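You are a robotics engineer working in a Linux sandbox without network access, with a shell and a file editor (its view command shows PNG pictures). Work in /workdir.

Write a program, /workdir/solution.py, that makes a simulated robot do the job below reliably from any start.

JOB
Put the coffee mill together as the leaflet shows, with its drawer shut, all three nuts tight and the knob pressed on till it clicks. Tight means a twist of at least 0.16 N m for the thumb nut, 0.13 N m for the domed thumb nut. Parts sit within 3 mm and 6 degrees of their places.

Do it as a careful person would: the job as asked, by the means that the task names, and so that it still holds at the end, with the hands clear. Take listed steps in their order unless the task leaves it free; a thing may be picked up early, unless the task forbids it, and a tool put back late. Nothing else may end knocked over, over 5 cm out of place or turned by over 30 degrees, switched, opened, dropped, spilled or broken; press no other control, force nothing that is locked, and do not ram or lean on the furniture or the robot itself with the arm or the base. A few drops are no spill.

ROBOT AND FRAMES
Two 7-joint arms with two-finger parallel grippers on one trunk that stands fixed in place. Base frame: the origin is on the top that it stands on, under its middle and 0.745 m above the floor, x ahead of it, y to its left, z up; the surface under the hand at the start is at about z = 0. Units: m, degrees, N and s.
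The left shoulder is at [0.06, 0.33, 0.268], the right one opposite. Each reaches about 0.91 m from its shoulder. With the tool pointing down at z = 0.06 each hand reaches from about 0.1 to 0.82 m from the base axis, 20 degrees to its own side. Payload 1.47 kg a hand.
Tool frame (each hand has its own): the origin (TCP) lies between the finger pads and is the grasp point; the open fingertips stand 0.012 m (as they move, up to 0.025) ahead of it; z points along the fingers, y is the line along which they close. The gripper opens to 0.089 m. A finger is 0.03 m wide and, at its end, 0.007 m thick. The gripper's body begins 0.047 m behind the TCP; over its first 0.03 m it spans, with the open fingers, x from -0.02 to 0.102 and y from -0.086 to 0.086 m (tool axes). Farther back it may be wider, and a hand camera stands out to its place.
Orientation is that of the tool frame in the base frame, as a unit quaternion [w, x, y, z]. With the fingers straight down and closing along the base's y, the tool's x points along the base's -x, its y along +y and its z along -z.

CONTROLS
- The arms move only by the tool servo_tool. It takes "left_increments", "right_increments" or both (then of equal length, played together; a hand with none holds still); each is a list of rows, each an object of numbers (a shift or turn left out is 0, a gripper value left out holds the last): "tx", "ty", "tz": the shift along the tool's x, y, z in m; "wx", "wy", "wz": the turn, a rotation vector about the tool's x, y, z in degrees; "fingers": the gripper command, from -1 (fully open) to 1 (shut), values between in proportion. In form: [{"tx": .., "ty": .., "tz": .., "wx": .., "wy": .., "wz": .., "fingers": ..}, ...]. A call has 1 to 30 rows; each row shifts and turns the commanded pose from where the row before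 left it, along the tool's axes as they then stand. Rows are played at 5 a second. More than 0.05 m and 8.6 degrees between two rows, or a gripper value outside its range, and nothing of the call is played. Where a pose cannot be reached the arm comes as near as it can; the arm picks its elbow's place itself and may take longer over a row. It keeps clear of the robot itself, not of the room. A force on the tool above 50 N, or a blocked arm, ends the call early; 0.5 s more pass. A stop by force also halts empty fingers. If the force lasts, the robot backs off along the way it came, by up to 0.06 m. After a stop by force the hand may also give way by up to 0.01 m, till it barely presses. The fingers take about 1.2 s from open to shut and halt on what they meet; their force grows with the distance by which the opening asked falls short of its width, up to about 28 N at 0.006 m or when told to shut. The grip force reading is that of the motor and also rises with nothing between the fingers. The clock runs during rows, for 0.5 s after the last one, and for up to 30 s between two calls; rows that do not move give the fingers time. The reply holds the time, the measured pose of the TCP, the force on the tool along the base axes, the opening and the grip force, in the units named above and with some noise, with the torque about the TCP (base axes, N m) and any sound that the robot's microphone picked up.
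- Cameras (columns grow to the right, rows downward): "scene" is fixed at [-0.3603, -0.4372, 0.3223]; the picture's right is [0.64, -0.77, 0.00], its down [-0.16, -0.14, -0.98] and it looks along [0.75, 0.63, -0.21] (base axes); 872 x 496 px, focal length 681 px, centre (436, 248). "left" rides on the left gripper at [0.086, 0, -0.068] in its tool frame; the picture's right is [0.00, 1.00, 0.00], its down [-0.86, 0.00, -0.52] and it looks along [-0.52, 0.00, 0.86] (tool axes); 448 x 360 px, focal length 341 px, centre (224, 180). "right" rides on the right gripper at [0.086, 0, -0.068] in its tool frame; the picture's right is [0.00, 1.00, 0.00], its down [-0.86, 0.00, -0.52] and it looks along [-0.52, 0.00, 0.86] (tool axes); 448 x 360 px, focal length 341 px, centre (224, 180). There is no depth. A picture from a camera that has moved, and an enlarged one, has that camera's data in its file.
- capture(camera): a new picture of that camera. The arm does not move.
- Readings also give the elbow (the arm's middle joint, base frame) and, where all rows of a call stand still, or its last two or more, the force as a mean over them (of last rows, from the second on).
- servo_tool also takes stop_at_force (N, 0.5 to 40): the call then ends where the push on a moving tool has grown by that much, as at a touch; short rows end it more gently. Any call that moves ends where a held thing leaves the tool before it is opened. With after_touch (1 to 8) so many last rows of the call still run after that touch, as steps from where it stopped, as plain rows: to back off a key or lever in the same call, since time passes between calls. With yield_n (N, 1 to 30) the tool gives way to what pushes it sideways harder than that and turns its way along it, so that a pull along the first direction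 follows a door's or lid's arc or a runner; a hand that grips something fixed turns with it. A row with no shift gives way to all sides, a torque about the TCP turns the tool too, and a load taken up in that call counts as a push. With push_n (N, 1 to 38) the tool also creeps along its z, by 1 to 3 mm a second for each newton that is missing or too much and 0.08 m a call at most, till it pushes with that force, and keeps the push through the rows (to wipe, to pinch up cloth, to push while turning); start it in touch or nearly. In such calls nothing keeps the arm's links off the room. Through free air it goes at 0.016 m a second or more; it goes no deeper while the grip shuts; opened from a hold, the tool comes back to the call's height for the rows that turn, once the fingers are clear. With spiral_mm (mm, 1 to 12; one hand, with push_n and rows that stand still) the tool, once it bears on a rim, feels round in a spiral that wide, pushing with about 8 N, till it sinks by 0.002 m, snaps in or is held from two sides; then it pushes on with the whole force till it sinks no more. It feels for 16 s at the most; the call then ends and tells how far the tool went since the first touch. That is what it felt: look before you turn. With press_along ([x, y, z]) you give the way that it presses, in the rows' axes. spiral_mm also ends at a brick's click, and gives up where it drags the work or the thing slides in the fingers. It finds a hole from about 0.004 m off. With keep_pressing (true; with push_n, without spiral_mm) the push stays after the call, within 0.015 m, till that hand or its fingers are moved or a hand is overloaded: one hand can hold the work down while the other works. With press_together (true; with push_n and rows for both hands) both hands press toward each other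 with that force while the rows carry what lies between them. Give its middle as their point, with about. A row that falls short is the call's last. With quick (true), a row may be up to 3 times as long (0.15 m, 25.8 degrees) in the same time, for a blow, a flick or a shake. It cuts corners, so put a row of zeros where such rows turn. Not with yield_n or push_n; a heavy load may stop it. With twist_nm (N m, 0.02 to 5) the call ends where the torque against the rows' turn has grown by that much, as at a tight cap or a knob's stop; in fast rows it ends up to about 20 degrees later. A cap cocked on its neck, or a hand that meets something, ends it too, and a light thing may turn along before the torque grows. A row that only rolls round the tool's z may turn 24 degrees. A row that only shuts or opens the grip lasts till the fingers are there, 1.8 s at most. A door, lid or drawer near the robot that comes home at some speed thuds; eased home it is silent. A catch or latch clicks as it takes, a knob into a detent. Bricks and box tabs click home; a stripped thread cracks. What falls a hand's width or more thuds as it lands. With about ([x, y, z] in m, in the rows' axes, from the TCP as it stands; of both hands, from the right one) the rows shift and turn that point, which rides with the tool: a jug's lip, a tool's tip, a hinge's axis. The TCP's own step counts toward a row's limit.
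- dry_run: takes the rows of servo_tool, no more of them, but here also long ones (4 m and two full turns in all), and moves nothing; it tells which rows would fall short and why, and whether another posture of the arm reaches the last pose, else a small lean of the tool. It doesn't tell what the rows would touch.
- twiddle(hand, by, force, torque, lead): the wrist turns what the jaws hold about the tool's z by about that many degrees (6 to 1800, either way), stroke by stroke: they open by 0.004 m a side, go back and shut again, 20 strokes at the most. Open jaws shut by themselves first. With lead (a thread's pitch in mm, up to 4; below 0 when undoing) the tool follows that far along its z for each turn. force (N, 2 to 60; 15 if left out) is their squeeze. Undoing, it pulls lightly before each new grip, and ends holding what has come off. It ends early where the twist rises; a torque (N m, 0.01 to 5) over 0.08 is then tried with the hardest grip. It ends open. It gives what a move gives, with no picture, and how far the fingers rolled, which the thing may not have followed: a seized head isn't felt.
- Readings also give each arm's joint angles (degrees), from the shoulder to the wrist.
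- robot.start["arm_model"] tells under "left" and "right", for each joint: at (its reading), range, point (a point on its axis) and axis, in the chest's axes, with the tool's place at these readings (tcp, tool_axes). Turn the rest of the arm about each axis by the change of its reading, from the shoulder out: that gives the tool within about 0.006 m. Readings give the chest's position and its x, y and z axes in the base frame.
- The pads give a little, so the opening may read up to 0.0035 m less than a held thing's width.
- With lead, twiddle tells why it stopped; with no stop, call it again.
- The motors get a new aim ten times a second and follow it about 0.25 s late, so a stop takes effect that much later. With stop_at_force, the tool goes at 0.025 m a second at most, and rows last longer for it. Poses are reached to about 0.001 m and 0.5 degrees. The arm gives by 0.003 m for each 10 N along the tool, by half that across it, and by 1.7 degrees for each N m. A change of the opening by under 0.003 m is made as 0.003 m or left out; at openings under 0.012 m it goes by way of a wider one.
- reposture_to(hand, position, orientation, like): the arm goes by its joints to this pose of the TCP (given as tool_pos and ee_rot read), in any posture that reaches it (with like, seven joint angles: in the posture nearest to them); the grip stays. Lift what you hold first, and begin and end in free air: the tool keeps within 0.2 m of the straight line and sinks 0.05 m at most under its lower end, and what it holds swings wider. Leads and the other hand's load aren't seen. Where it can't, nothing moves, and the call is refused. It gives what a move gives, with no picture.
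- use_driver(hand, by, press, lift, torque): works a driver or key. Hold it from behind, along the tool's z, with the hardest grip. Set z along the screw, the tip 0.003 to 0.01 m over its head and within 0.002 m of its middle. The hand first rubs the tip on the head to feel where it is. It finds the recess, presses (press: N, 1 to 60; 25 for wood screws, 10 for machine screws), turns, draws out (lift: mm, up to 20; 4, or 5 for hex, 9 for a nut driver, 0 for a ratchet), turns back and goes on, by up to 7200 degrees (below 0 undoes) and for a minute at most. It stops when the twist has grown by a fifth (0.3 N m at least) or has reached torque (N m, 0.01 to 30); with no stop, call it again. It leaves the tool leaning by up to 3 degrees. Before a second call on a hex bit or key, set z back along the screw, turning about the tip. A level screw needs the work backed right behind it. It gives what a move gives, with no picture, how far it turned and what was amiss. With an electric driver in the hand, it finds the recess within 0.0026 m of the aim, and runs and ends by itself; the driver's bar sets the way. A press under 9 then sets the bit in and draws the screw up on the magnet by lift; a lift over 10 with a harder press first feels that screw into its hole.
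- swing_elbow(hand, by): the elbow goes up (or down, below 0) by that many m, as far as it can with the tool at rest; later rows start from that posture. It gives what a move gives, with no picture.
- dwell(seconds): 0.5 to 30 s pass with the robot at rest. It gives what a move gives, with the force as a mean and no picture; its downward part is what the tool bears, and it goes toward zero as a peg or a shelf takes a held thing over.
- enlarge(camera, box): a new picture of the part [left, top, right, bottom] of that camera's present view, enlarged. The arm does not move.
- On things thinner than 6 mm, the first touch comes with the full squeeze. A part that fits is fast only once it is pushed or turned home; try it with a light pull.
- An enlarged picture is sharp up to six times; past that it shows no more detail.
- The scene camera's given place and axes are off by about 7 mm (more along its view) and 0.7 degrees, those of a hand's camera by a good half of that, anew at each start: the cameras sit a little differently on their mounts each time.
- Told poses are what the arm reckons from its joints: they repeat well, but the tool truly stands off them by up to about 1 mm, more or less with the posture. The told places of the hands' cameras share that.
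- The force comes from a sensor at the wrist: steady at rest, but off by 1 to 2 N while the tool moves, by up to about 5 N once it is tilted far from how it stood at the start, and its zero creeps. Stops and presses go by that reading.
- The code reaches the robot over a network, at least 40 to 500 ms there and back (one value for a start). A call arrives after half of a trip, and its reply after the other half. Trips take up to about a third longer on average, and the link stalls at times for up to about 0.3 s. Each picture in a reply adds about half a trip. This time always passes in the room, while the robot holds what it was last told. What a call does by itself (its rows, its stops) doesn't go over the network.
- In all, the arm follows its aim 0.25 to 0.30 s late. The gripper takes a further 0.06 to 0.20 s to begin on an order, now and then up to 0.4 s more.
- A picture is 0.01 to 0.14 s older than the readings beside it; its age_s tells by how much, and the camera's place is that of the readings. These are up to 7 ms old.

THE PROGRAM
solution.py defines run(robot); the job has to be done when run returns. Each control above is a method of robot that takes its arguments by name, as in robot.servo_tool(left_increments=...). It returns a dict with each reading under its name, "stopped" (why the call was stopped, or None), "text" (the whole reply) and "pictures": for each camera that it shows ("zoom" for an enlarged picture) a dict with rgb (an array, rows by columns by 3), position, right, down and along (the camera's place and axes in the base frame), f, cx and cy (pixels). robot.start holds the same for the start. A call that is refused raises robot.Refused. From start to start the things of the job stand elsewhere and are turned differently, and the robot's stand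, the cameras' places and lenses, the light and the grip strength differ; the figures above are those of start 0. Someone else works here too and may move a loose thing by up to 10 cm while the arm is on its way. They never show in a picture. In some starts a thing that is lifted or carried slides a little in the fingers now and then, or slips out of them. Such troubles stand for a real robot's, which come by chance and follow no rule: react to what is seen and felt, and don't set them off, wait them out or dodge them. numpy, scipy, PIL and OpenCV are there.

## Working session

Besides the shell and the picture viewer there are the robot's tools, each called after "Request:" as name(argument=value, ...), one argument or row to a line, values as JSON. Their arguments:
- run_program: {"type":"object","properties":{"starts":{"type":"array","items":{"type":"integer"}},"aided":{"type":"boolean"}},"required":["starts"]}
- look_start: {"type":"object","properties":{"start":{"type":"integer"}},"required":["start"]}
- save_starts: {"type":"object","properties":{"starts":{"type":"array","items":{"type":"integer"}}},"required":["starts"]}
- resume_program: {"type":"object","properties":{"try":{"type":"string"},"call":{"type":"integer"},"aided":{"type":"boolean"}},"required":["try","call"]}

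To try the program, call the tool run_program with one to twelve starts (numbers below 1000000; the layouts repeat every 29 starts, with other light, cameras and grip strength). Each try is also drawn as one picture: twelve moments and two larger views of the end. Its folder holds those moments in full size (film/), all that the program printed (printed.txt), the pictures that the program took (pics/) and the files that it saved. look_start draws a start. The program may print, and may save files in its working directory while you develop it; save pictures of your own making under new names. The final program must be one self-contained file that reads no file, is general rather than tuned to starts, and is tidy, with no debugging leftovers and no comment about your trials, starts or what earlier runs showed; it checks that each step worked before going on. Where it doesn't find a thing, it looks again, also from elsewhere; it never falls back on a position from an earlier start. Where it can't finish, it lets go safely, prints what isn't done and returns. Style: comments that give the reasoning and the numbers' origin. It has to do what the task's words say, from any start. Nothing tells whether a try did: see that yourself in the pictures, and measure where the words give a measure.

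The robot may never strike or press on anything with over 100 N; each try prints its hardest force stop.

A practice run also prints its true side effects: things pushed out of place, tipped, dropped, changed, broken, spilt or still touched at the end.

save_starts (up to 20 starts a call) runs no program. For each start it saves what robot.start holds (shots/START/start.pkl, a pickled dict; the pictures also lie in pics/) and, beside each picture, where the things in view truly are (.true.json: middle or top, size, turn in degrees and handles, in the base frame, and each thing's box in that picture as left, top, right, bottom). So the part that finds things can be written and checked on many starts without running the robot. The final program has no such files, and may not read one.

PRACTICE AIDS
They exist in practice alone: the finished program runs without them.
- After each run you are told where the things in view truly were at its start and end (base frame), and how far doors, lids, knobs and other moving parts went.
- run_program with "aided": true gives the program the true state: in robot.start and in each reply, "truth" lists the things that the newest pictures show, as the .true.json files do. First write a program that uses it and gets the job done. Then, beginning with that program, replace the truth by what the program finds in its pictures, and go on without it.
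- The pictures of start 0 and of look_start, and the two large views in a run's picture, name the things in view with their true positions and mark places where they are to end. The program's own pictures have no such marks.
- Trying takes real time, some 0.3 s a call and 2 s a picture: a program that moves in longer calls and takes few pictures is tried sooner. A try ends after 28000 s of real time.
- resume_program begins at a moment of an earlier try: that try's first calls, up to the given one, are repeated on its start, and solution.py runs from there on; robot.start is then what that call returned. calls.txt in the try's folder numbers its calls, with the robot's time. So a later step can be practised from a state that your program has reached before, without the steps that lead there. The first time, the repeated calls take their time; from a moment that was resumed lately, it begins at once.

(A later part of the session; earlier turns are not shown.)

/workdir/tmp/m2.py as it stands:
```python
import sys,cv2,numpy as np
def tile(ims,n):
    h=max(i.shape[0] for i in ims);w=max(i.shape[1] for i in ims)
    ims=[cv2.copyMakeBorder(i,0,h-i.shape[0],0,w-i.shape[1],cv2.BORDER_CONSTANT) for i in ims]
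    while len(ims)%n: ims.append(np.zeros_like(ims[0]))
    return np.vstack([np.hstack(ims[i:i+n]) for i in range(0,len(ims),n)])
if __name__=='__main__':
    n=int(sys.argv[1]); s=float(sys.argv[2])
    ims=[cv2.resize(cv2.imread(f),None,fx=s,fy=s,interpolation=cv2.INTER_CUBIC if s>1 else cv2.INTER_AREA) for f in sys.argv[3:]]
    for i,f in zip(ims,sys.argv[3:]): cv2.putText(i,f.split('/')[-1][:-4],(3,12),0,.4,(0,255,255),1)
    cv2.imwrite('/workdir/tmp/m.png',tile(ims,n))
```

```bash
cd /workdir; sed -n 1,300p src/h_job.py
```

```text
# ---------------------------------------------------------------------------------------------
# The job.
# ---------------------------------------------------------------------------------------------
CRANK_HEADING = -90.0  # in the mill's frame: along the bridge, to the right as seen from the drawer
TRIES = 12             # for each part; setting it down to take it anew counts as one
SNUG = 0.05            # N m: clear of a free thread's drag, and under the 0.08 from which twiddle grips hard
TIGHT = {NUT: 0.22, DOME: 0.19}  # N m: 0.06 over what is asked, for the sensor's drift
PITCH = 1.0            # of all three threads


class Job(Bench):
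    def __init__(self, robot):
        super().__init__(robot)
        (self.drawer, self.spindle, _, self.hopper, self.bridge, *self.nuts, _, _, _,
         self.crank, self.dome, self.knob) = self.scene.parts
        self.finishes = {DRAWER: self.shut_drawer, NUT: self.tighten_nuts, DOME: self.tighten_dome, KNOB: self.press_knob}

    def in_mill(self, part):
        return inv(self.scene.case.pose) @ part.pose

    def squared(self, part):
        """The mill's axes at the origin of a round part, in that part's frame."""
        return turn(-rotvec(self.in_mill(part)))

    def crank_at(self, to):
        """The crank's pose when it lies level on the spindle with that heading in the mill's frame."""
        return self.spindle.pose @ self.squared(self.spindle) @ shift(z=89.6) @ turn(Z, to)

    def seat_for(self, part):
        """The heights follow from the parts' sizes.  Each way begins clear above all that the part goes over."""
        case, shape = self.scene.case, part.shape
        taken = [other.due for other in self.scene.mill[1:] if other.shape is shape]

        def lowered(base, places, high, low, rest=0.0, beside=()):
            return Seat(base, places, [(0, 0, high), (0, 0, low)], rest, beside)

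        if shape is DRAWER:
            # It is let go a third of the way in, where the slot holds it and the hand is still clear of the case.
            return Seat(case, [shift(-CASE_HALF - 61.5, 0, PLINTH_TOP)], [(-40, 0, 20), (-40, 0, 1.2), (0, 0, 1.2)])
        if shape is SPINDLE:
            return lowered(case, any_way_round(shift(z=52.6)), 45, 17)
        if shape is RING:
            return lowered(case, any_way_round(shift(z=66.3)), 108, 28)
        if shape is HOPPER:
            return lowered(case, any_way_round(shift(z=CASE_TOP)), 95, 18)
        if shape is BRIDGE:
            return lowered(case, [shift(z=122) @ turn(Z, spin) for spin in (0, 180)], 55, 23)
        if shape is NUT:
            posts = [y for y in (-POST_Y, POST_Y) if not any(y * due[1, 3] > 0 for due in taken)]
            return lowered(case, [place for y in posts for place in any_way_round(shift(0, y, 130))], 38, 10, 6.0)
        if shape is LID:
            # It has 1 mm of play toward the bridge and 1.3 mm in the hopper's rim, so it goes midway.
            sides = [spin for spin in (0, 180) if not any(turn(Z, spin)[0, 0] * due[0, 0] > 0 for due in taken)]
            bridge = self.in_mill(self.bridge)
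            midway = self.squared(self.hopper) @ shift((bridge - self.in_mill(self.hopper))[0, 3] / 2, 0, 34.8)
            places = [midway @ turn(Z, wrap(heading(bridge[:, 0]), 180) + spin) for spin in sides]
            return lowered(self.hopper, places, 45, 19, beside=[self.bridge])
        if shape is WHEEL:
            return lowered(self.spindle, any_way_round(shift(z=77.4)), 50, 38)
        if shape is CRANK:
            # A loose crank sags, unless it lies along the bridge, where a thumb nut bears it.
            to = min((CRANK_HEADING, -CRANK_HEADING), key=lambda to: self.holder_for(to)[0] + 4 * (to != CRANK_HEADING))
            return lowered(self.spindle, [inv(self.spindle.pose) @ self.crank_at(to)], 38, 26)
        if shape is DOME:
            return lowered(self.spindle, any_way_round(shift(z=101.2)), 28, 10, 5.8)
        return lowered(self.crank, any_way_round(shift(CRANK_ARM, 0, 11)), 36, 15, 1.5)

    # ---- bringing a part to its seat ----

    def keep_off(self):
        """Nothing is set down where the drawer has yet to pass."""
        if self.drawer.due is not None:
            return []
        seat = self.seat_for(self.drawer)
        return [(DRAWER, seat.pose(0, step)) for step in seat.way]

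    def carry(self, part, seat, plan):
        hand = plan.hand
        if not hand.part:
            self.pick(part, plan)
        try:
            self.hover(hand, seat, plan.index)
        except Setback:
            part.failures.append((hand, (seat.pose(plan.index) if hand.part else plan.start) @ plan.grip))
            raise
        if seat.beside:
            seat.places = self.seat_for(part).places
        (self.slide_in if len(seat.way) > 2 else self.lower)(hand, seat, plan.index)
        self.let_go(hand)
        part.failures = []
        if seat.base not in self.scene.mill:
            self.look_again(part)

    def bring(self, part):
        """Puts the part on the mill, or else does what makes that possible next time."""
        if part is self.crank and part.middle[2] < CASE_TOP and not any(hand.part for hand in self.hands):
            self.set_square()
        seat, planner = self.seat_for(part), self.planner(part)
        plan = planner.plan(seat)
        # An awkward grip, or one that keeps failing, is worse than setting the part down to take it anew.
        limit = plan.cost - 2 if plan and len(part.failures) < 3 else COSTLIEST
        if limit > 4 and not self.in_the_way(part, seat):
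            aside, moving = self.resting_plan(planner, self.keep_off(), limit, seat)
            if moving:
                trace("setting down", aside.pose(moving.index)[:3, 3], tilt_of(aside.pose(moving.index)), plan and plan.cost)
                return self.carry(part, aside, moving)
        if not plan:
            return self.make_room(part, seat)
        trace("to seat", part.name, round(plan.cost, 1), "tilt", round(angle((seat.pose(plan.index) @ plan.grip)[:3, 2], -Z)))
        for hand in self.hands:
            hand.heard = ""
        self.carry(part, seat, plan)
        part.due = inv(self.scene.case.pose) @ seat.base.pose @ seat.places[plan.index]

    def loose(self, but):
        return [part for part in self.scene.parts if part.pose is not None and part.due is None and part is not but]

    def in_the_way(self, part, seat):
        sweep = seat.sweep(0, part.shape.skin[:700], 8) + 50 * Z
        return [other for other in self.loose(part) if gap(sweep, [(other.shape, shift(z=50) @ other.pose)]) < 18]

    def make_room(self, part, seat):
        """Sets aside what lies in the way to the seat or close by the part, or else pushes the part into the open."""
        def neighbours(nearest, farthest):
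            loose = [(norm(o.middle - part.middle) - o.shape.radius - part.shape.radius, i, o) for i, o in enumerate(self.loose(part))]
            return [other for far, _, other in sorted(loose) if nearest <= far < farthest]

        held = [hand.part for hand in self.hands if hand.part]
        for other in held or self.in_the_way(part, seat) + neighbours(-np.inf, 30) + [None] + neighbours(30, 90):
            if other:
                keep_off = self.keep_off() + [(part.shape, part.pose)] * (other is not part)
                aside, moving = self.resting_plan(self.planner(other), keep_off)
                if moving:
                    trace("making room", other.name, aside.pose(moving.index)[:3, 3])
                    return self.carry(other, aside, moving)
            if not held and other not in neighbours(-np.inf, 90) and self.nudge(other or part):
                return None
        part.lose()
        raise Setback(f"no way was found to handle the {part.name}")

    def pushes(self, part):
        """Shifts along the table that would bring the part into the open, the best first."""
        solids, body = self.scene.solids(part), apply(part.pose, part.shape.skin[:700])
        solids += self.keep_off() if part is not self.drawer else []
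        room, options = min(0.0, gap(body + 1.5 * Z, solids)), []
        for bearing, far in itertools.product(range(0, 360, 15), (45, 75)):
            by = far * turn(Z, bearing)[:3, 0]
            end = part.middle + by
            # It may roll on a little, so there has to be bare wood ahead of it.
            if all(map(self.scene.is_bare, (end, end + 30 * unit(by)))):
                if all(gap(body + 1.5 * Z + t * by, solids) > room - 1 for t in np.linspace(0, 1, 12)):
                    tools = [shift(end) @ turn(Z, spin) @ DOWN for spin in (0, 90, 180, 270)]
                    strain = min(hand.strain(tool) for hand in self.hands for tool in tools)
                    ring = end + (part.shape.radius + 5) * np.array([pose[:3, 0] for pose in any_way_round(np.eye(4))])
                    crowded = np.mean([gap(point[None] + 50 * Z, [(s, shift(z=50) @ p) for s, p in solids]) < 12 for point in ring])
                    options.append((min(strain, 4) + 10 * crowded + far / 100, bearing, by))
        return [by for cost, _, by in sorted(options, key=lambda option: option[:2]) if cost < 6]

    def nudge(self, part):
        """Pushes a part that can't be gripped where it lies with the shut fingers.  Tells whether there was a way."""
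        if part.middle[2] > CASE_TOP:
            return False
        body, floor = apply(part.pose, part.shape.skin), lowest(part.shape, part.pose)
        for by in self.pushes(part)[:20]:
            frame, ways = shift(part.middle) @ turn(Z, heading(by)), []
            rear = apply(inv(frame), body)[:, 0].min()
            for lean, aside, spin, height in itertools.product((0, -20, 20), (0, -20, 20, -40, 40), range(0, 360, 90), (0.3, 0.9)):
                tool = turn(X, aside) @ turn(Y, lean) @ turn(Z, spin) @ DOWN @ shift(z=-tip_ahead(0))
                points = apply(tool, hull(0))
                points, low = points[points[:, 2] < part.shape.radius * 2], points[:, 2].min()
                # The tips stand 5 mm behind the part, below its middle.
                tool = frame @ shift(rear - points[:, 0].max() - 5, 0, (floor - part.middle[2]) * (1 - height) - low) @ tool
                ways.append([shift(z=STAND_OFF) @ tool, tool, shift(by + 5 * unit(by)) @ tool])
            cost, hand, way = self.best_way(ways, 0, [part])
            trace("nudge", part.name, by, cost, hand and angle(way[1][:3, 2], -Z))
            if cost < 5:
                hand, way = self.begin([way], 0, [part], None)
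                if not hand.feel(way[1], 5.0, 5.0):
                    hand.feel(way[2], 8.0, 4.0)
                part.pose = shift((hand.pose - way[1])[:3, 3] * [1, 1, 0]) @ part.pose
                hand.move(shift(z=STAND_OFF) @ hand.pose, step=12.0)
                hand.open_to(FULL_OPEN)
                self.look_again(part)
                return True
        return False

    def slide_in(self, hand, seat, index):
        """The drawer has 1.5 mm of headroom, so its height is found by setting its end on the plinth."""
        before, inward = seat.pose(index, seat.way[1]) @ inv(hand.hold), seat.base.pose[:3, 0]
        hand.align(shift(z=5) @ before)
        hand.feel(shift(z=-5) @ before, 2.5, 1.0)
        trace("plinth", (hand.pose - before)[:3, 3], hand.read("wrist_force"))
        start = shift(z=hand.pose[2, 3] + 1.0 - before[2, 3]) @ before
        end = shift(-seat.way[1][0, 3] * inward) @ start
        hand.align(start)
        hand.feel(end, 4.0)
        trace("slid", (hand.pose - end)[:3, 3], hand.read("wrist_force"))
        if (end - hand.pose)[:3, 3] @ inward > 8:
            hand.part.failures.append((hand, end))
            hand.move(start, 5.0)
            raise Setback("the drawer doesn't go in")
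        hand.feel(shift(z=-4) @ hand.pose, 2.5, 1.0)

    def measure_square(self):
        """How far the spindle has to be turned for its square to lie along the bridge."""
        spindle, blockers = self.spindle, self.scene.blockers(self.spindle)
        pictures = self.look_closer(apply(spindle.pose, SQUARE.middle), 14, blockers=blockers)
        poses = [fit(SQUARE, spindle.pose @ turn(Z, spin), pictures, (2, 1.2, 0.8, 0.5, 0.3, 0.2), (2, 2, 2, 0.1, 0.1, 20), blockers)
                 for spin in range(0, 90, 10)]
        sure, pose = max(((agreement(SQUARE, pose, pictures, blockers, 0.2), pose) for pose in poses), key=lambda f: f[0])
        trace("square", (pose - spindle.pose)[:3, 3], [(round(heading(p[:, 0]) % 90), round(agreement(SQUARE, p, pictures, blockers, 0.2), 2)) for p in poses], show=(pictures, [(SQUARE, pose)]))
        if sure < 0.4:
            self.look_at_mill(self.hand_for(spindle.middle), spindle.middle, 60)
            raise Setback("the spindle's square wasn't made out")
        spindle.pose = pose
        return wrap(-heading(self.in_mill(spindle)[:, 0]), 90)

    def set_square(self):
        """The crank has 10 degrees of play on the square, so half of that is near enough."""
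        for _ in range(3):
            by = self.measure_square()
            if abs(by) < 5:
                return
            grip = self.spindle.pose @ shift(z=93) @ DOWN @ shift(z=-tip_ahead(6.6))
            tools = [grip @ turn(Z, spin) for spin in (0, 90, 180, 270)]
            hand, (above, tool, _) = self.begin([[t @ shift(z=-30), t, t @ turn(Z, -by)] for t in tools], 20, [self.spindle])
            hand.align(above)
            hand.feel(tool, 5.0, 5.0)
            hand.align(tool)
            hand.open_to(0)
            hand.move(hand.pose @ turn(Z, -by))
            hand.open_to(20)
            hand.move(hand.pose @ shift(z=-STAND_OFF), step=12.0)
            self.spindle.pose = self.spindle.pose @ turn(Z, by)
        raise Setback("the spindle's square doesn't stay as it is turned")

    # ---- work with an empty hand ----

    def best_way(self, ways, opening, touched, hands=None, also=()):
        """Of several ways (lists of tool poses) for an empty hand the best, as its cost, the hand and the way."""
        solids, points = self.scene.solids(*touched) + list(also), hull(round(opening))
        options = [(max(map(hand.strain, way)), hand, way) for way in ways for hand in hands or self.hands]
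        best = (np.inf, None, None)
        for cost, hand, way in sorted(options, key=lambda option: option[0]):
            if cost < best[0]:
                sweep = np.vstack([apply(p, points) for a, b in zip(way, way[1:]) for p in between(a, b, 10)])
                cost += tightness(gap(sweep, solids, 5))
                if cost < best[0] and all(hand.fits(pose, solids) for pose in way):
                    best = cost, hand, way
        return best

    def begin(self, ways, opening, touched, hands=None):
        """Brings a hand to the start of the best of the ways."""
        _, hand, way = self.best_way(ways, opening, touched, hands)
        if not hand:
            raise Setback(f"no hand can get at the {touched[0].name}")
        if not hands:
            self.park(self.other(hand))
        hand.open_to(opening)
        self.travel(hand, way[0])
        return hand, way

    def shut_drawer(self, drawer):
        """Pushes on the drawer's knob with the side of the shut fingers."""
        case = self.scene.case
        drawer.due = shift(-CASE_HALF, 0, PLINTH_TOP)
        out, inward = -CASE_HALF - (inv(case.pose) @ drawer.pose)[0, 3], case.pose[:3, 0]
        knob = case.pose @ drawer.due @ shift(-23.8, 0, 21.4)
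        ways = []
        for lean, aside, spin in itertools.product((0, -15, -30), (0, -20, 20), range(0, 360, 30)):
            tool = turn(X, aside) @ turn(Y, lean) @ turn(Z, spin) @ DOWN @ shift(z=8 - tip_ahead(0))
            points = apply(tool, hull(0))
            tool = knob @ shift(-points[norm(points[:, 1:], axis=1) < 7, 0].max()) @ tool
            ways.append([shift(along * inward) @ tool for along in (-out - 10, 2.0)])
        hand, (_, end) = self.begin(ways, 0, [drawer])
        hand.feel(end, 10.0)
        trace("pushed", hand.name, hand.pose[:3, 3] - end[:3, 3], hand.read("wrist_force"))
        drawer.pose = shift(min(0.0, (hand.pose - end)[:3, 3] @ inward + 2.0) * inward) @ case.pose @ drawer.due
        hand.move(shift(-8 * inward) @ hand.pose, step=8.0)
        hand.move(shift(-10 * inward + 70 * Z) @ hand.pose)
        hand.open_to(FULL_OPEN)
        return None

    def turning_ways(self, nut):
        """The fingers come down to the foot of the knurl, and turn by up to 120 degrees either way."""
        site = nut.sites[0]
        grip = shift(nut.pose[:3, 3]) @ site.pose @ shift(z=site.band / 2 + (1.0 if nut.shape is NUT else -1.5) - tip_ahead(site.width))
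        return [[tool @ shift(z=-STAND_OFF), tool, tool @ turn(Z, 120), tool, tool @ turn(Z, -120)] for tool in any_way_round(grip)]

    def screw_down(self, nut, torque, hands=None):
        """Turns the nut till the twist has risen to that torque.  If that is SNUG, it stops just short of its seat."""
        hand, way = self.begin(self.turning_ways(nut), nut.sites[0].width + 13, [nut], hands)
        pictures, = self.look_sideways(hand, [(nut.middle, 22)])
        sure, pose = self.measure(nut, pictures, (3, 3, 3, 4, 4, 0.01))
        trace("before turning", round(sure, 2), (inv(self.scene.case.pose @ nut.due) @ pose)[:3, 3], round(tilt_of(pose), 1), show=(pictures, [(nut.shape, pose)]))
        if sure < 0.4 or norm((pose - nut.pose)[:2, 3]) > 3 or tilt_of(pose) > 12:
            hand.move(hand.pose @ shift(z=-20))
            self.inspect(nut)
            raise Setback(f"the {nut.name} isn't where it was")
        tool = shift(apply(pose, nut.shape.middle) - nut.middle) @ way[1]
```

```bash
cd /workdir; sed -n 301,540p src/h_job.py
```

```text
        nut.pose = pose
        hand.move(tool @ shift(z=-STAND_OFF), step=15.0)
        hand.feel(tool, 5.0, 5.0)
        turns = (self.in_mill(nut) - nut.due)[2, 3] / PITCH + (2.5 if torque > SNUG else -0.6)
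        sunk, stopped = 0.0, ""
        while turns > 0.1 and "torque asked" not in stopped:
            # The hand drifts by a few tenths of a mm in each turn, so it is set right after every second one.
            hand.align(shift(z=-sunk) @ tool)
            reply = hand.call("twiddle", hand=hand.name, by=360.0 * min(turns, 2), lead=PITCH, torque=torque)
            stopped, sunk = reply["stopped"] or "", (tool - hand.pose)[2, 3]
            turns -= 1 if stopped else 2
            trace("twiddle", reply["stopped"], (hand.pose - tool)[:3, 3], round(hand.roll(hand.pose)), hand.opening, hand.read("wrist_force"), [l for l in reply["text"].split("truth")[0].split("\n") if l.startswith(("fingers", "strokes", "sound"))], truth_of(nut.name))
        nut.pose = shift(z=-min(sunk, (self.in_mill(nut) - nut.due)[2, 3])) @ nut.pose
        hand.move(hand.pose @ shift(z=-STAND_OFF), step=12.0)
        if torque > SNUG and "torque asked" not in stopped:
            raise Setback(f"the {nut.name} didn't get tight")
        return hand

    def tighten_nuts(self, nut):
        """A nut that is tightened alone tips the bridge up, so the first is only run down till the second is tight."""
        first, second = self.nuts
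        if nut is first:
            return self.screw_down(nut, SNUG)
        self.inspect(second, self.screw_down(second, TIGHT[NUT]))
        hand = self.screw_down(first, TIGHT[NUT])
        self.inspect(first, hand)
        return hand

    def measure_crank(self):
        """The heading of the crank on the mill.  It may have been turned any way."""
        blockers = self.scene.blockers(self.crank, self.knob if self.knob.due is not None else None)
        pictures = self.look_closer(self.crank_at(0)[:3, 3], 92, blockers=[])
        self.measure_case(pictures, self.crank, self.knob)
        poses = sorted((self.crank_at(to) for to in range(0, 360, 3)),
                       key=lambda pose: -scan(CRANK, pose, np.zeros((1, 3)), pictures, 2.0, blockers)[0])
        sure, pose = settle(CRANK, poses[:4], pictures, blockers, (3, 3, 3, 4, 4, 6))
        trace("crank", round(sure, 2), heading((inv(self.scene.case.pose) @ pose)[:, 0]), tilt_of(pose), truth_of("crank"), show=(pictures, [(CRANK, pose)]))
        if sure < 0.35:
            raise Setback("the crank wasn't made out")
        self.crank.pose = pose
        if self.knob.due is not None:
            self.knob.pose = pose @ shift(CRANK_ARM, 0, 11)
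        return heading(self.in_mill(self.crank)[:, 0])

    def point_crank(self):
        """Turns the crank to its heading with the fingers loosely astride its arm."""
        for _ in range(4):
            by = wrap(CRANK_HEADING - self.measure_crank())
            if abs(by) < 2.5:
                return
            ways = []
            for spin, total in itertools.product((0, 180), (by, by - np.copysign(360, by))):
                # The fingers have 1.2 mm of play each side, which is 1.2 degrees at their outer edges.
                arc = np.linspace(0, total + np.copysign(1.2, total), int(abs(total) / 8) + 2)
                fork = shift(41, 0, 4.5) @ turn(Z, spin) @ DOWN @ shift(z=-tip_ahead(14))
                tools = [self.crank_at(CRANK_HEADING - by + t) @ fork for t in arc]
                ways.append([tools[0] @ shift(z=-STAND_OFF), *tools])
            hand, way = self.begin(ways, 20, [self.crank, self.knob])
            hand.align(way[0])
            hand.feel(way[1], 5.0, 5.0)
            hand.open_to(14)
            hand.servo(rows_along([hand.pose, *way[1:]]) + [{}, {}], stop_at_force=8.0)
            hand.open_to(20)
            hand.move(hand.pose @ shift(z=-STAND_OFF), step=12.0)
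        raise Setback("the crank doesn't stay as it is turned")

    def holder_for(self, to):
        """The cost, the hand, its way and its opening for stopping the crank when that has this heading.

        The fingers stand astride the crank's end or, shut, in its way.  They lean far over, so that
        the other hand has room to turn.
        """
        dome = Thing("", DOME, self.crank_at(to) @ shift(z=11), self.dome.sites)
        turning, options = self.turning_ways(dome), [(np.inf, None, None, 0)]
        swept = [(PALM, way[1]) for way in turning[::2]]
        for hand in self.hands:
            strain, turner, way = self.best_way(turning, 34, [self.dome, self.crank], [self.other(hand)])
            if not turner:
                continue
            other_arm = KDTree(turner.joints.bones(turner.plain_posture(way[0])))

            def arms_apart(tool):
                angles = hand.plain_posture(tool) if hand.strain(tool) < np.inf else None
                return angles is not None and other_arm.query(hand.joints.bones(angles))[0].min() > 155

            for bearings, depth, opening in (((0, -15, 15), 9, 18.5), ((-90, -70, -110), -10, 0)):
                tools = [self.crank_at(to) @ shift(CRANK_ARM, 0, 7) @ turn(Z, bearing) @ turn(Y, lean) @ turn(Z, spin) @ DOWN
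                         @ shift(z=depth - tip_ahead(opening)) for bearing in bearings for lean in (55, 66, 78) for spin in (0, 180)]
                ways = [[tool @ shift(z=-30), tool] for tool in filter(arms_apart, tools)]
                cost, _, way = self.best_way(ways, opening, [self.crank], [hand], swept)
                options.append((strain + cost, hand, way, opening))
        return min(options, key=lambda option: option[0])

    def tighten_dome(self, dome):
        """The spindle would turn along with the nut, so the other hand stops the crank."""
        cost, holder, way, opening = self.holder_for(self.measure_crank())
        if cost == np.inf:
            raise Setback("no hand can hold the crank")
        trace("holding", cost, holder.name, opening)
        self.park(self.other(holder))
        holder.open_to(opening and opening + 7)
        self.travel(holder, way[0])
        try:
            holder.align(way[0])
            holder.feel(way[1], 5.0, 5.0)
            holder.open_to(opening)
            hand = self.screw_down(dome, TIGHT[DOME], [self.other(holder)])
        finally:
            holder.open_to(opening and opening + 7)
            holder.move(holder.pose @ shift(z=-50), step=12.0)
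            self.park(holder)
        return hand

    def press_knob(self, knob):
        """Presses with the shut fingers, harder and harder, till it clicks."""
        def clicked():
            return any(sound in hand.heard for hand in self.hands for sound in ("snap", "click"))

        top = shift(knob.pose[:3, 3]) @ shift(z=KNOB.high[2]) @ DOWN @ shift(z=PAD_END - tip_ahead(0))
        hand, (_, end) = self.begin([[tool @ shift(z=-15), tool @ shift(z=4)] for tool in any_way_round(top)], 0, [knob])
        hand.feel(end, 3.0, 2.0)
        trace("on knob", (hand.pose - top)[:3, 3], truth_of("knob"))
        for force in (14.0, 26.0, 38.0):
            hand.servo([{}] * 10, push_n=force)
            trace("pressed", force, (hand.pose - top)[:3, 3], hand.read("wrist_force"), [h.heard for h in self.hands], truth_of("knob"))
            if clicked():
                break
        # The arm gives under the push, so the first 10 mm or so of the way back only ease that.
        hand.servo(rows_along(between(hand.pose, hand.pose @ shift(z=-STAND_OFF - 10), 6.0)) + [{}, {}])
        hand.open_to(FULL_OPEN)
        self.measure_crank()
        if not clicked():
            self.inspect(knob)
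            raise Setback("the knob didn't click")

    # ---- checking ----

    def misfit(self, part):
        """How far the part is from its place: the shift of its middle in the mill's frame, and the angle."""
        pose, due, middle = self.in_mill(part), part.due, part.shape.middle
        if part in (self.crank, self.knob):
            due = turn(Z, heading(apply(pose, middle)) - heading(apply(due, middle))) @ due
        return apply(pose, middle) - apply(due, middle), apart(pose, due)[1] if part.shape.period else tilt_of(pose)

    def inspect(self, part, hand=None):
        """Makes sure by pictures that the part sits in its place.  Before it is taken off, a second look is taken."""
        radius = part.shape.radius + 10
        for near in ([True] if hand else []) + [False]:
            if near:
                pictures = self.look_at_mill(hand, part.middle, radius)
            else:
                point = apply(part.pose, (-10, 0, 25)) if part is self.drawer else part.middle
                both = self.look_closer(point, (radius, 130), hand, self.scene.blockers(part))
                self.measure_case(both[1::2])
                pictures = both[::2]
            sure, part.pose = self.measure(part, pictures, (3, 3, 3, 4, 4, 4))
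            off, turned = self.misfit(part)
            trace("inspect", part.name, round(sure, 2), off, round(turned, 1), truth_of(part.name), show=(pictures, [(part.shape, part.pose)]))
            # A crank sags by up to 6 degrees till its nut is tight.
            sag = part is self.crank and not self.dome.done
            if sure > 0.4 and norm(off) < 2.5 + 1.5 * sag and turned < 4.5 + 3.5 * sag:
                return
        if sure <= 0.4:
            part.lose()
        elif part.shape not in self.finishes or norm(off[1:] if part is self.drawer else off[:2]) > 3:
            part.due = None
        raise Setback(f"the {part.name} doesn't sit right")

    def fit_part(self, part):
        """One try at a step of the leaflet.  Tells whether it is done."""
        if part.pose is None:
            self.look_for(part, self.scene.case.middle if part.missed_at is None else part.missed_at)
        if part.due is None:
            self.bring(part)
        if part.due is None:
            return False
        hand = min(self.hands, key=lambda hand: norm(hand.pose[:3, 3] - part.middle))
        self.inspect(part, self.finishes[part.shape](part) if part.shape in self.finishes else hand)
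        if part in (self.dome, self.knob):
            self.point_crank()
        return True

    def assemble(self):
        """Takes the steps in order.  If a part has come off again, it goes back to that step."""
        tries, doubt = collections.Counter(), None
        while todo := [part for part in self.scene.parts if not part.done]:
            part = todo[0]
            tries[part] += 1
            if tries[part] > TRIES:
                return
            try:
                if doubt is not None:
                    point, doubt = doubt, None
                    self.take_stock(point)
                part.done = self.fit_part(part)
                checkpoint(self, part)
            except (Setback, self.hands[0].robot.Refused) as setback:
                print(f"Trying again, as {setback}.")
                tries[part] += 4 * isinstance(setback, Lost)
                doubt = setback.point if isinstance(setback, Obstructed) else None
            for part in self.scene.parts:
                part.done &= part.due is not None

    def stand_clear(self):
        """Sets down what is still held, and takes both hands out of the way."""
        for hand in sorted(self.hands, key=lambda hand: hand.pose[2, 3], reverse=True):
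            for step in (self.set_aside, self.put_down, self.park):
                with contextlib.suppress(Setback, hand.robot.Refused):
                    if hand.part or step == self.park:
                        step(hand)

    def set_aside(self, hand):
        aside, moving = self.resting_plan(self.planner(hand.part), [])
        if moving:
            self.carry(hand.part, aside, moving)

    def put_down(self, hand):
        hand.feel(shift(z=-lowest(hand.part.shape, hand.part.pose) - 3) @ hand.pose, 4.0, 5.0)
        self.let_go(hand)


def run(robot):
    job = Job(robot)
    for _ in range(3):
        try:
            job.get_bearings()
        except (Setback, robot.Refused) as setback:
            print(f"Looking again, as {setback}.")
        else:
            checkpoint(job, None)
            job.assemble()
            break
    job.stand_clear()
    left = [part.name for part in job.scene.parts if not part.done]
    print("Not fitted: " + ", ".join(left) + "." if left else "The mill is put together.")
```

```bash
cd /workdir; cat dev/full.py; cat dev/dv.py; cat dev/mockall.sh; ls dev tmp runs
```

```text
import os; os.environ['OMP_NUM_THREADS']=os.environ['OPENBLAS_NUM_THREADS']='1'
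import sys,json; sys.path.insert(0,'/workdir/dev')
import dv
dv.cv2.setNumThreads(1)
def run(robot):
    cfg=json.load(open('/workdir/dev/cfg.json')); start=os.getcwd().split('start')[-1]
    dv._T.update({**cfg['all'],**cfg.get(start,{})})
    try: dv.run(dv.Counted(robot))
    except dv.Abort as e: print('ABORT',e)
    print('real',round(dv.time.time()-dv._T['t0']),'cpu',round(dv.time.process_time()))
"""dev helpers: loads src pieces into one namespace"""
import glob,pickle,sys,json,time,os
_ns=globals()
for _f in sorted(glob.glob('/workdir/src/*.py')):
    exec(compile(open(_f).read(),_f,'exec'),_ns)
sys.path.insert(0,'/workdir/tmp')
from m2 import tile
np.set_printoptions(precision=2,suppress=True,linewidth=170)
def toolpose(s,h):
    q=s[h+'_ee_rot']; T=shift(np.array(s[h+'_tool_pos'])*1000); T[:3,:3]=Rotation.from_quat([*q[1:],q[0]]).as_matrix(); return T
def overlay(pic,items,k=2,flip=True,most=900,gain=1.0,crop=None):
    im=cv2.resize(np.clip(pic.rgb[:,:,::-1]*gain,0,255).astype(np.uint8),None,fx=k,fy=k,interpolation=cv2.INTER_CUBIC)
    for sh,po in items:
        _,px,_=outline(sh,po,pic,most)
        for u,v in px: 
            a,b=int(round((u+.5)*k-.5)),int(round((v+.5)*k-.5))
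            im[b,a]=(0,255,0)
            if k>1.4: im[b,a-1]=(0,255,0)
    if crop is not None:
        c=pic.project(crop[0])*k; r=int(crop[1]*pic.scale(crop[0])*k)
        im=cv2.resize(cv2.getRectSubPix(im,(2*r,2*r),(float(c[0]),float(c[1]))),(crop[2],crop[2]),interpolation=cv2.INTER_AREA)
    return im[::-1,::-1].copy() if flip else im
def show(ims,n,f='/workdir/tmp/m.png'): cv2.imwrite(f,tile(list(ims),n))
def label(im,t):
    for i,l in enumerate(str(t).split('\n')): cv2.putText(im,l,(3,13+14*i),0,.42,(0,255,255),1)
    return im
from scipy.spatial import cKDTree
def shapefit(make,P,groups,free=None,reaches=(3,2,1.2,.8,.6,.5,.4),mounts=None,slack=(10,10,10,20,20,20),cell=.5,most=700,verbose=True,psig=3):
    """groups: list of [pose, pictures, (slack)]; mounts: dict key->4x4 to be refined (pictures have .key)"""
    P=dict(P); free=list(P) if free is None else free; keys=list(mounts or {})
    ng=len(groups); n=len(free)+6*ng+6*len(keys)
    firsts=[g[0].copy() for g in groups]
    for reach in reaches:
        S=Shape(*make(P),cell=cell)
        L0=np.concatenate([p.lines() for p in make(P)])
        cnt=np.ceil(norm(L0[:,1]-L0[:,0],axis=1)/(2.5*cell)).astype(int); sh=np.concatenate([(np.arange(k)+.5)/k for k in cnt])[:,None]
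        def dense(L): L=np.repeat(L,cnt,0); return L[:,0]+sh*(L[:,1]-L[:,0])
        D0=dense(L0); tree=cKDTree(D0); dD=[]
        for k in free:
            L1=np.concatenate([p.lines() for p in make({**P,k:P[k]+.001})]); dD.append((dense(L1)-D0)/.001)
        R,O,W=[],[],[]
        prior=np.zeros(n); pull=np.zeros(n); prior[:len(free)]=1/psig**2
        for gi,g in enumerate(groups):
            pose,pics=g[:2]; mid=apply(pose,S.middle); o=len(free)+6*gi
            prior[o:o+6]=1/np.array(g[2] if len(g)>2 else slack,float)**2
            pull[o:o+6]=prior[o:o+6]*np.r_[apply(firsts[gi],S.middle)-mid,rotvec(firsts[gi]@inv(pose))]
            for p in pics:
                x,d,off,c=match(S,pose,p,reach,most)
                if not len(x): continue
                r=np.zeros((len(x),n)); idx=tree.query(apply(inv(pose),x))[1]
                for j in range(len(free)): r[:,j]=((dD[j][idx]@pose[:3,:3].T)*d).sum(1)
                r[:,o:o+6]=motion_rows(x,d,mid)
                if keys:
                    m=len(free)+6*ng+6*keys.index(p.key); A=p.pose[:3,:3]
                    r[:,m:m+6]=-motion_rows((x-p.eye)@A,d@A,np.zeros(3))
                R.append(r);O.append(off);W.append(c)
        prior[len(free)+6*ng:]=np.tile([1/25]*3+[1]*3,len(keys))
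        R,O,W=map(np.concatenate,(R,O,W))
        st=solve(R,O,W/(2*reach)**2,np.diag(prior),pull,.4*reach)
        for j,k in enumerate(free): P[k]+=st[j]
        for gi,g in enumerate(groups):
            s=st[len(free)+6*gi:][:6]; g[0]=shift(s[:3])@spun(g[0],apply(g[0],S.middle),s[3:])
        for ki,k in enumerate(keys):
            s=st[len(free)+6*ng+6*ki:][:6]; mounts[k]=mounts[k]@shift(s[:3])@turn(s[3:])
        if keys:
            for g in groups:
                for p in g[1]: p.set_mount(mounts[p.key])
    if verbose:
        print({k:round(float(v),2) for k,v in P.items()}); e=np.abs(O-R@st)
        print('median resid',np.median(e[W>.5]).round(3),'clear',W.mean().round(2))
        for g in groups: print(' pose',g[0][:3,3],rotvec(g[0]))
        for k in keys: print(' mount',k,mounts[k][:3,3],rotvec(mounts[k]))
    return P,Shape(*make(P),cell=cell)

def load(run,mounts=None):
    L=pickle.load(open(f'/workdir/runs/{run}/log.pkl','rb')); out=[]
    for e in L:
        t=dict(rgb=cv2.imdecode(e['rgb'],1),f=e['f'],cx=e['centre'][0]+.5,cy=e['centre'][1]+.5,position=e['told'][:3,3]/1000,right=e['told'][:3,0],down=e['told'][:3,1],along=e['told'][:3,2])
        p=Picture(t,e['tool'],(mounts or {}).get(e['hand'],np.eye(4)),fingers(e['tool'],e['opening'])); p.name,p.key,p.opening,p.c=e['name'],e['hand'],e['opening'],e.get('c'); out.append(p)
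    return out
def truth(s):
    T={}
    for f in glob.glob(f'/workdir/shots/{s%29}/pics/*.true.json'):
        for t in json.load(open(f))['things']: T[t['name'],tuple(t['centre'])]=t
    return list(T.values())
RUNS=sorted(d.split('/')[-2] for d in glob.glob('/workdir/runs/009*/log.pkl')+glob.glob('/workdir/runs/010*/log.pkl'))
NAMES={'grounds drawer':DRAWER,'burr spindle':SPINDLE,'burr ring':RING,'copper hopper':HOPPER,'bridge bar':BRIDGE,'half lid':LID,'notched wheel':WHEEL,'mill crank':CRANK,'thumb nut':NUT,'crank knob':KNOB,'domed thumb nut':DOME}
def tilt(T): return angle(T[:3,2],Z)
_T={'n':0,'robot':None}
def trace(*a,show=None):
    rb=_T['robot']; tag=''
    if show is not None and rb is not None:
        _T['n']+=1; tag=f"[v{_T['n']}]"
        ims=[overlay(p,show[1],1,most=350) for p in show[0]]; cv2.imwrite(f"v{_T['n']}.jpg",tile(ims,len(ims)))
    print(f"#{rb.n}" if rb else '',*[round(float(x),2) if isinstance(x,(float,np.floating)) else np.round(x,1) if isinstance(x,np.ndarray) else x for x in a],tag,flush=True)
class Abort(BaseException): pass
def print(*a,**k):
    import builtins
    builtins.print(*a,**{**k,'flush':True})
    if a and isinstance(a[0],str) and a[0].startswith(('Trying again','Looking again')) and _T['robot'] is not None:
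        _T['setbacks']=_T.get('setbacks',0)+1; _T['row']=_T.get('row',0)+1
        if _T['setbacks']>_T.get('most',14) or _T['row']>_T.get('inrow',5): raise Abort('setbacks')
class Counted:
    def __init__(s,robot,n=0): s._r=robot; s.n=n; s.start=robot.start; s.Refused=robot.Refused; _T['robot']=s; s.last=s.truth=None
    def __getattr__(s,k):
        f=getattr(s._r,k)
        def g(**kw):
            if time.time()-_T['t0']>_T.get('limit',4500): raise Abort('real time')
            s.n+=1; a={x:(f'{len(y)} rows' if x.endswith('increments') else y) for x,y in kw.items()}
            try: s.last=r=f(**kw)
            except s.Refused as e:
                open('log.txt','a').write(f'#{s.n} {k} {a} REFUSED {e}\n'); raise
            if r.get('truth'): s.truth={i:x for i,x in enumerate(r['truth'])}
            t=r.get('text',''); t=t[:t.find('truth')] if 'truth' in t else t
            open('log.txt','a').write(f'#{s.n} {k} {a} stopped={r.get("stopped")} | '+t.replace('\n',' | ')+'\n'); return r
        return g
def save(b,name):
    sc=b.scene; kind=lambda t:[k for k in('BOARD','HOLDER','BATTENS') if _ns[k] is t.shape][0]
    st=dict(done=[p.done for p in sc.parts],arm_model=_T['robot'].start['arm_model'],wide={k:_T['robot'].start['pictures'][k] for k in('left','right')},parts=[(p.pose,p.due) for p in sc.parts],case=sc.case.pose,leaflet=sc.leaflet.pose,boards=[(kind(t),t.pose) for t in sc.boards],bare=sc.bare,cloth=getattr(sc,'cloth',None),
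      hands=[{k:(sc.parts.index(v) if k=='part' and v else v) for k,v in vars(h).items() if k not in('robot','readings','joints')} for h in b.hands],readings={k:v for k,v in b.hands[0].readings.items() if k!='pictures'})
    b.hands[0].servo([{}]); n=_T['robot'].n
    pickle.dump(st,open(f'state_{name}.pkl','wb')); print(f'=== saved {name} at call {n}  t={b.hands[0].readings["t"]} cpu={time.process_time():.0f}',flush=True)
def restore(robot,path,cls,start):
    st=pickle.load(open(path,'rb')); s0=pickle.load(open(f'/workdir/shots/{start%29}/start.pkl','rb'))
    robot.start={**s0,**st['readings'],**{k:v for k,v in robot.start.items() if k!='pictures' and v is not None}}; robot.start['pictures']=st.get('wide') or s0['pictures']
    if 'arm_model' in st: robot.start['arm_model']=st['arm_model']
    b=cls(robot); sc=b.scene
    for p,d in zip(sc.parts,st.get('done',())): p.done=d
    for p,(T,f) in zip(sc.parts,st['parts']): p.pose,p.due=T,(None if f is False else f)
    sc.case.pose,sc.leaflet.pose,sc.bare=st['case'],st['leaflet'],st['bare']; sc.boards=[Thing(k,_ns[k],T) for k,T in st['boards']]
    if st.get('cloth') is not None: sc.cloth=st['cloth']
    for h,d in zip(b.hands,st['hands']):
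        vars(h).update(d); h.part=sc.parts[d['part']] if d['part'] is not None else None
    return b
def report(b):
    for p in b.scene.parts: print(p.name,'MISSING' if p.pose is None else (p.middle.round().tolist(),round(tilt_of(p.pose))),end='; ')
    print([ (t.pose[:2,3].round().tolist(),t.shape is HOLDER) for t in b.scene.boards[1::2]],None if b.scene.leaflet.pose is None else b.scene.leaflet.pose[:2,3])
def runpic(f,mount=np.eye(4),opening=FULL_OPEN,wood=None):
    j=json.load(open(f[:-4]+'.json')); j['rgb']=cv2.imread(f)[:,:,::-1].copy()
    p=Picture(j,None,mount,(),wood); p.tool=p.told@inv(CAMERA); p.blockers=fingers(p.tool,opening); p.file=f; return p
def runsurvey(run,state='found'):
    st=pickle.load(open(f'/workdir/runs/{run}/state_{state}.pkl','rb')); P=[]
    for h in st['hands']:
        P+=[runpic(f,h['mount'],wood=h['wood']) for f in sorted(glob.glob(f'/workdir/runs/{run}/pics/*_{h["name"]}.png'))[1:9]]
    return P,st
def logpics(run):
    """pictures of a run with call number, hand and opening, matched to log.txt"""
    d=glob.glob(f'/workdir/runs/{run}*')[0]; import re
    files=[f for f in sorted(glob.glob(d+'/pics/*.png'),key=lambda f:int(os.path.basename(f).split('_')[0])) if not os.path.basename(f).startswith('000')]
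    ev=[]; op={'left':FULL_OPEN,'right':FULL_OPEN}
    for l in open(d+'/log.txt'):
        for h in op:
            m=re.search(h+r'_gripper_width: ([-0-9.]+)',l)
            if m: op[h]=float(np.clip(1000*float(m.group(1)),0,FULL_OPEN))
        m=re.match(r"#(\d+) (capture|enlarge) \{'camera': '(\w+)'",l)
        if m and 'REFUSED' not in l: ev.append((int(m.group(1)),m.group(3),op.get(m.group(3))))
    return {n:(f,h,o) for (n,h,o),f in zip(ev,files[-len(ev):])}
def getpics(run,calls,st):
    L=logpics(run); H={h['name']:h for h in st['hands']}; out=[]
    for n in calls:
        if n in L:
            f,h,o=L[n]; p=runpic(f,H[h]['mount'],o,H[h]['wood']); p.key=h; p.n=n; p.f0=p.f; out.append(p)
    return out

def truth_of(name):
    rb=_T['robot']; out=[]
    for t in (getattr(rb,'truth',None) or {}).values():
        if name.split()[-1] in t['name'] or 'case' in t['name']: out.append((t['name'].split()[-1],[round(1000*x) for x in t['centre']],t.get('yaw',t.get('turn'))))
    return out

class Skipped(Thing):
    done=property(lambda s:True,lambda s,v:None)
def checkpoint(b,part):
    if _T['robot'] is None: return
    import resource
    if part is None:
        report(b)
        for p in b.scene.parts:
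            if p.name in _T.get('skip',()): p.__class__=Skipped
    if part is None or part.done:
        _T['row']=0
        save(b,'found' if part is None else f's{b.scene.parts.index(part)}'); print('real',round(time.time()-_T.setdefault('t0',time.time())),'MB',resource.getrusage(0).ru_maxrss//1024,flush=True)
        if _T.get('until','')==(part.name if part else 'found'): raise Abort('as planned')
_T['t0']=time.time()
#!/bin/bash
cd /workdir
R=${@:-$(ls -d runs/02[5-9]_start*/state_found.pkl | cut -d/ -f2)}
echo $R | tr ' ' '\n' | xargs -P2 -I{} sh -c 'timeout 500 python3 dev/mock.py {} > tmp/mk/{}.txt 2>&1'
for r in $R; do cut -c1-700 tmp/mk/$r.txt; done
dev:
__pycache__
build.py
cfg.json
collect1.py
dv.py
ex.py
ex_reach.py
full.py
lint.py
mock.py
mockall.sh

runs:
003_start11
004_start11
005_start3
006_start1
007_start3
008_start3
009_start0
009_start2
010_start1
010_start14
010_start19
010_start23
010_start25
010_start26
010_start27
010_start9
011_start0
012_start0
013_start7
014_start7
015_start7
016_start7
017_start7
018_start7
019_start7
020_start7
021_start7
022_start7
023_start7
024_start7
025_start0
025_start1
025_start3
025_start7
026_start3
026_start4
026_start5
026_start7
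027_start10
027_start11
027_start12
027_start13
027_start2
027_start6
027_start8
027_start9
028_start14
028_start15
028_start18
028_start19
028_start21
028_start23
028_start26
028_start27
029_start3
030_start29
030_start31
030_start32
030_start38

tmp:
M7.pkl
__pycache__
b1.py
bare.py
built.py
cal1.py
cal2.py
cal3.py
cases.pkl
cm.pkl
cm.py
cm2.py
cm3.py
col.py
d1.py
d2.py
d3.py
drv1.py
e.py
ed1.py
f1.py
f2.py
fd.py
fd2.py
fd3.py
lab.py
labels.pkl
lg.py
m.png
m1.png
m2.py
mem.py
mk
mk7.py
mont.py
mount3.pkl
mounts.pkl
o0
o0.txt
o1
o1.txt
parts1.py
parts2.py
patch.py
pl.py
pl2.py
pl3.py
pl4.py
q1.py
q2.py
q3.py
q4.py
q5.py
q6.py
q7.py
rect.py
s1.py
src_ctx5a
src_ctx6a
src_ctx7a
src_ctx9a
t1.py
t2.py
t3.py
t4.py
t5.py
t6.py
t7.py
t8.py
t9.py
tab.py
w1.py
```

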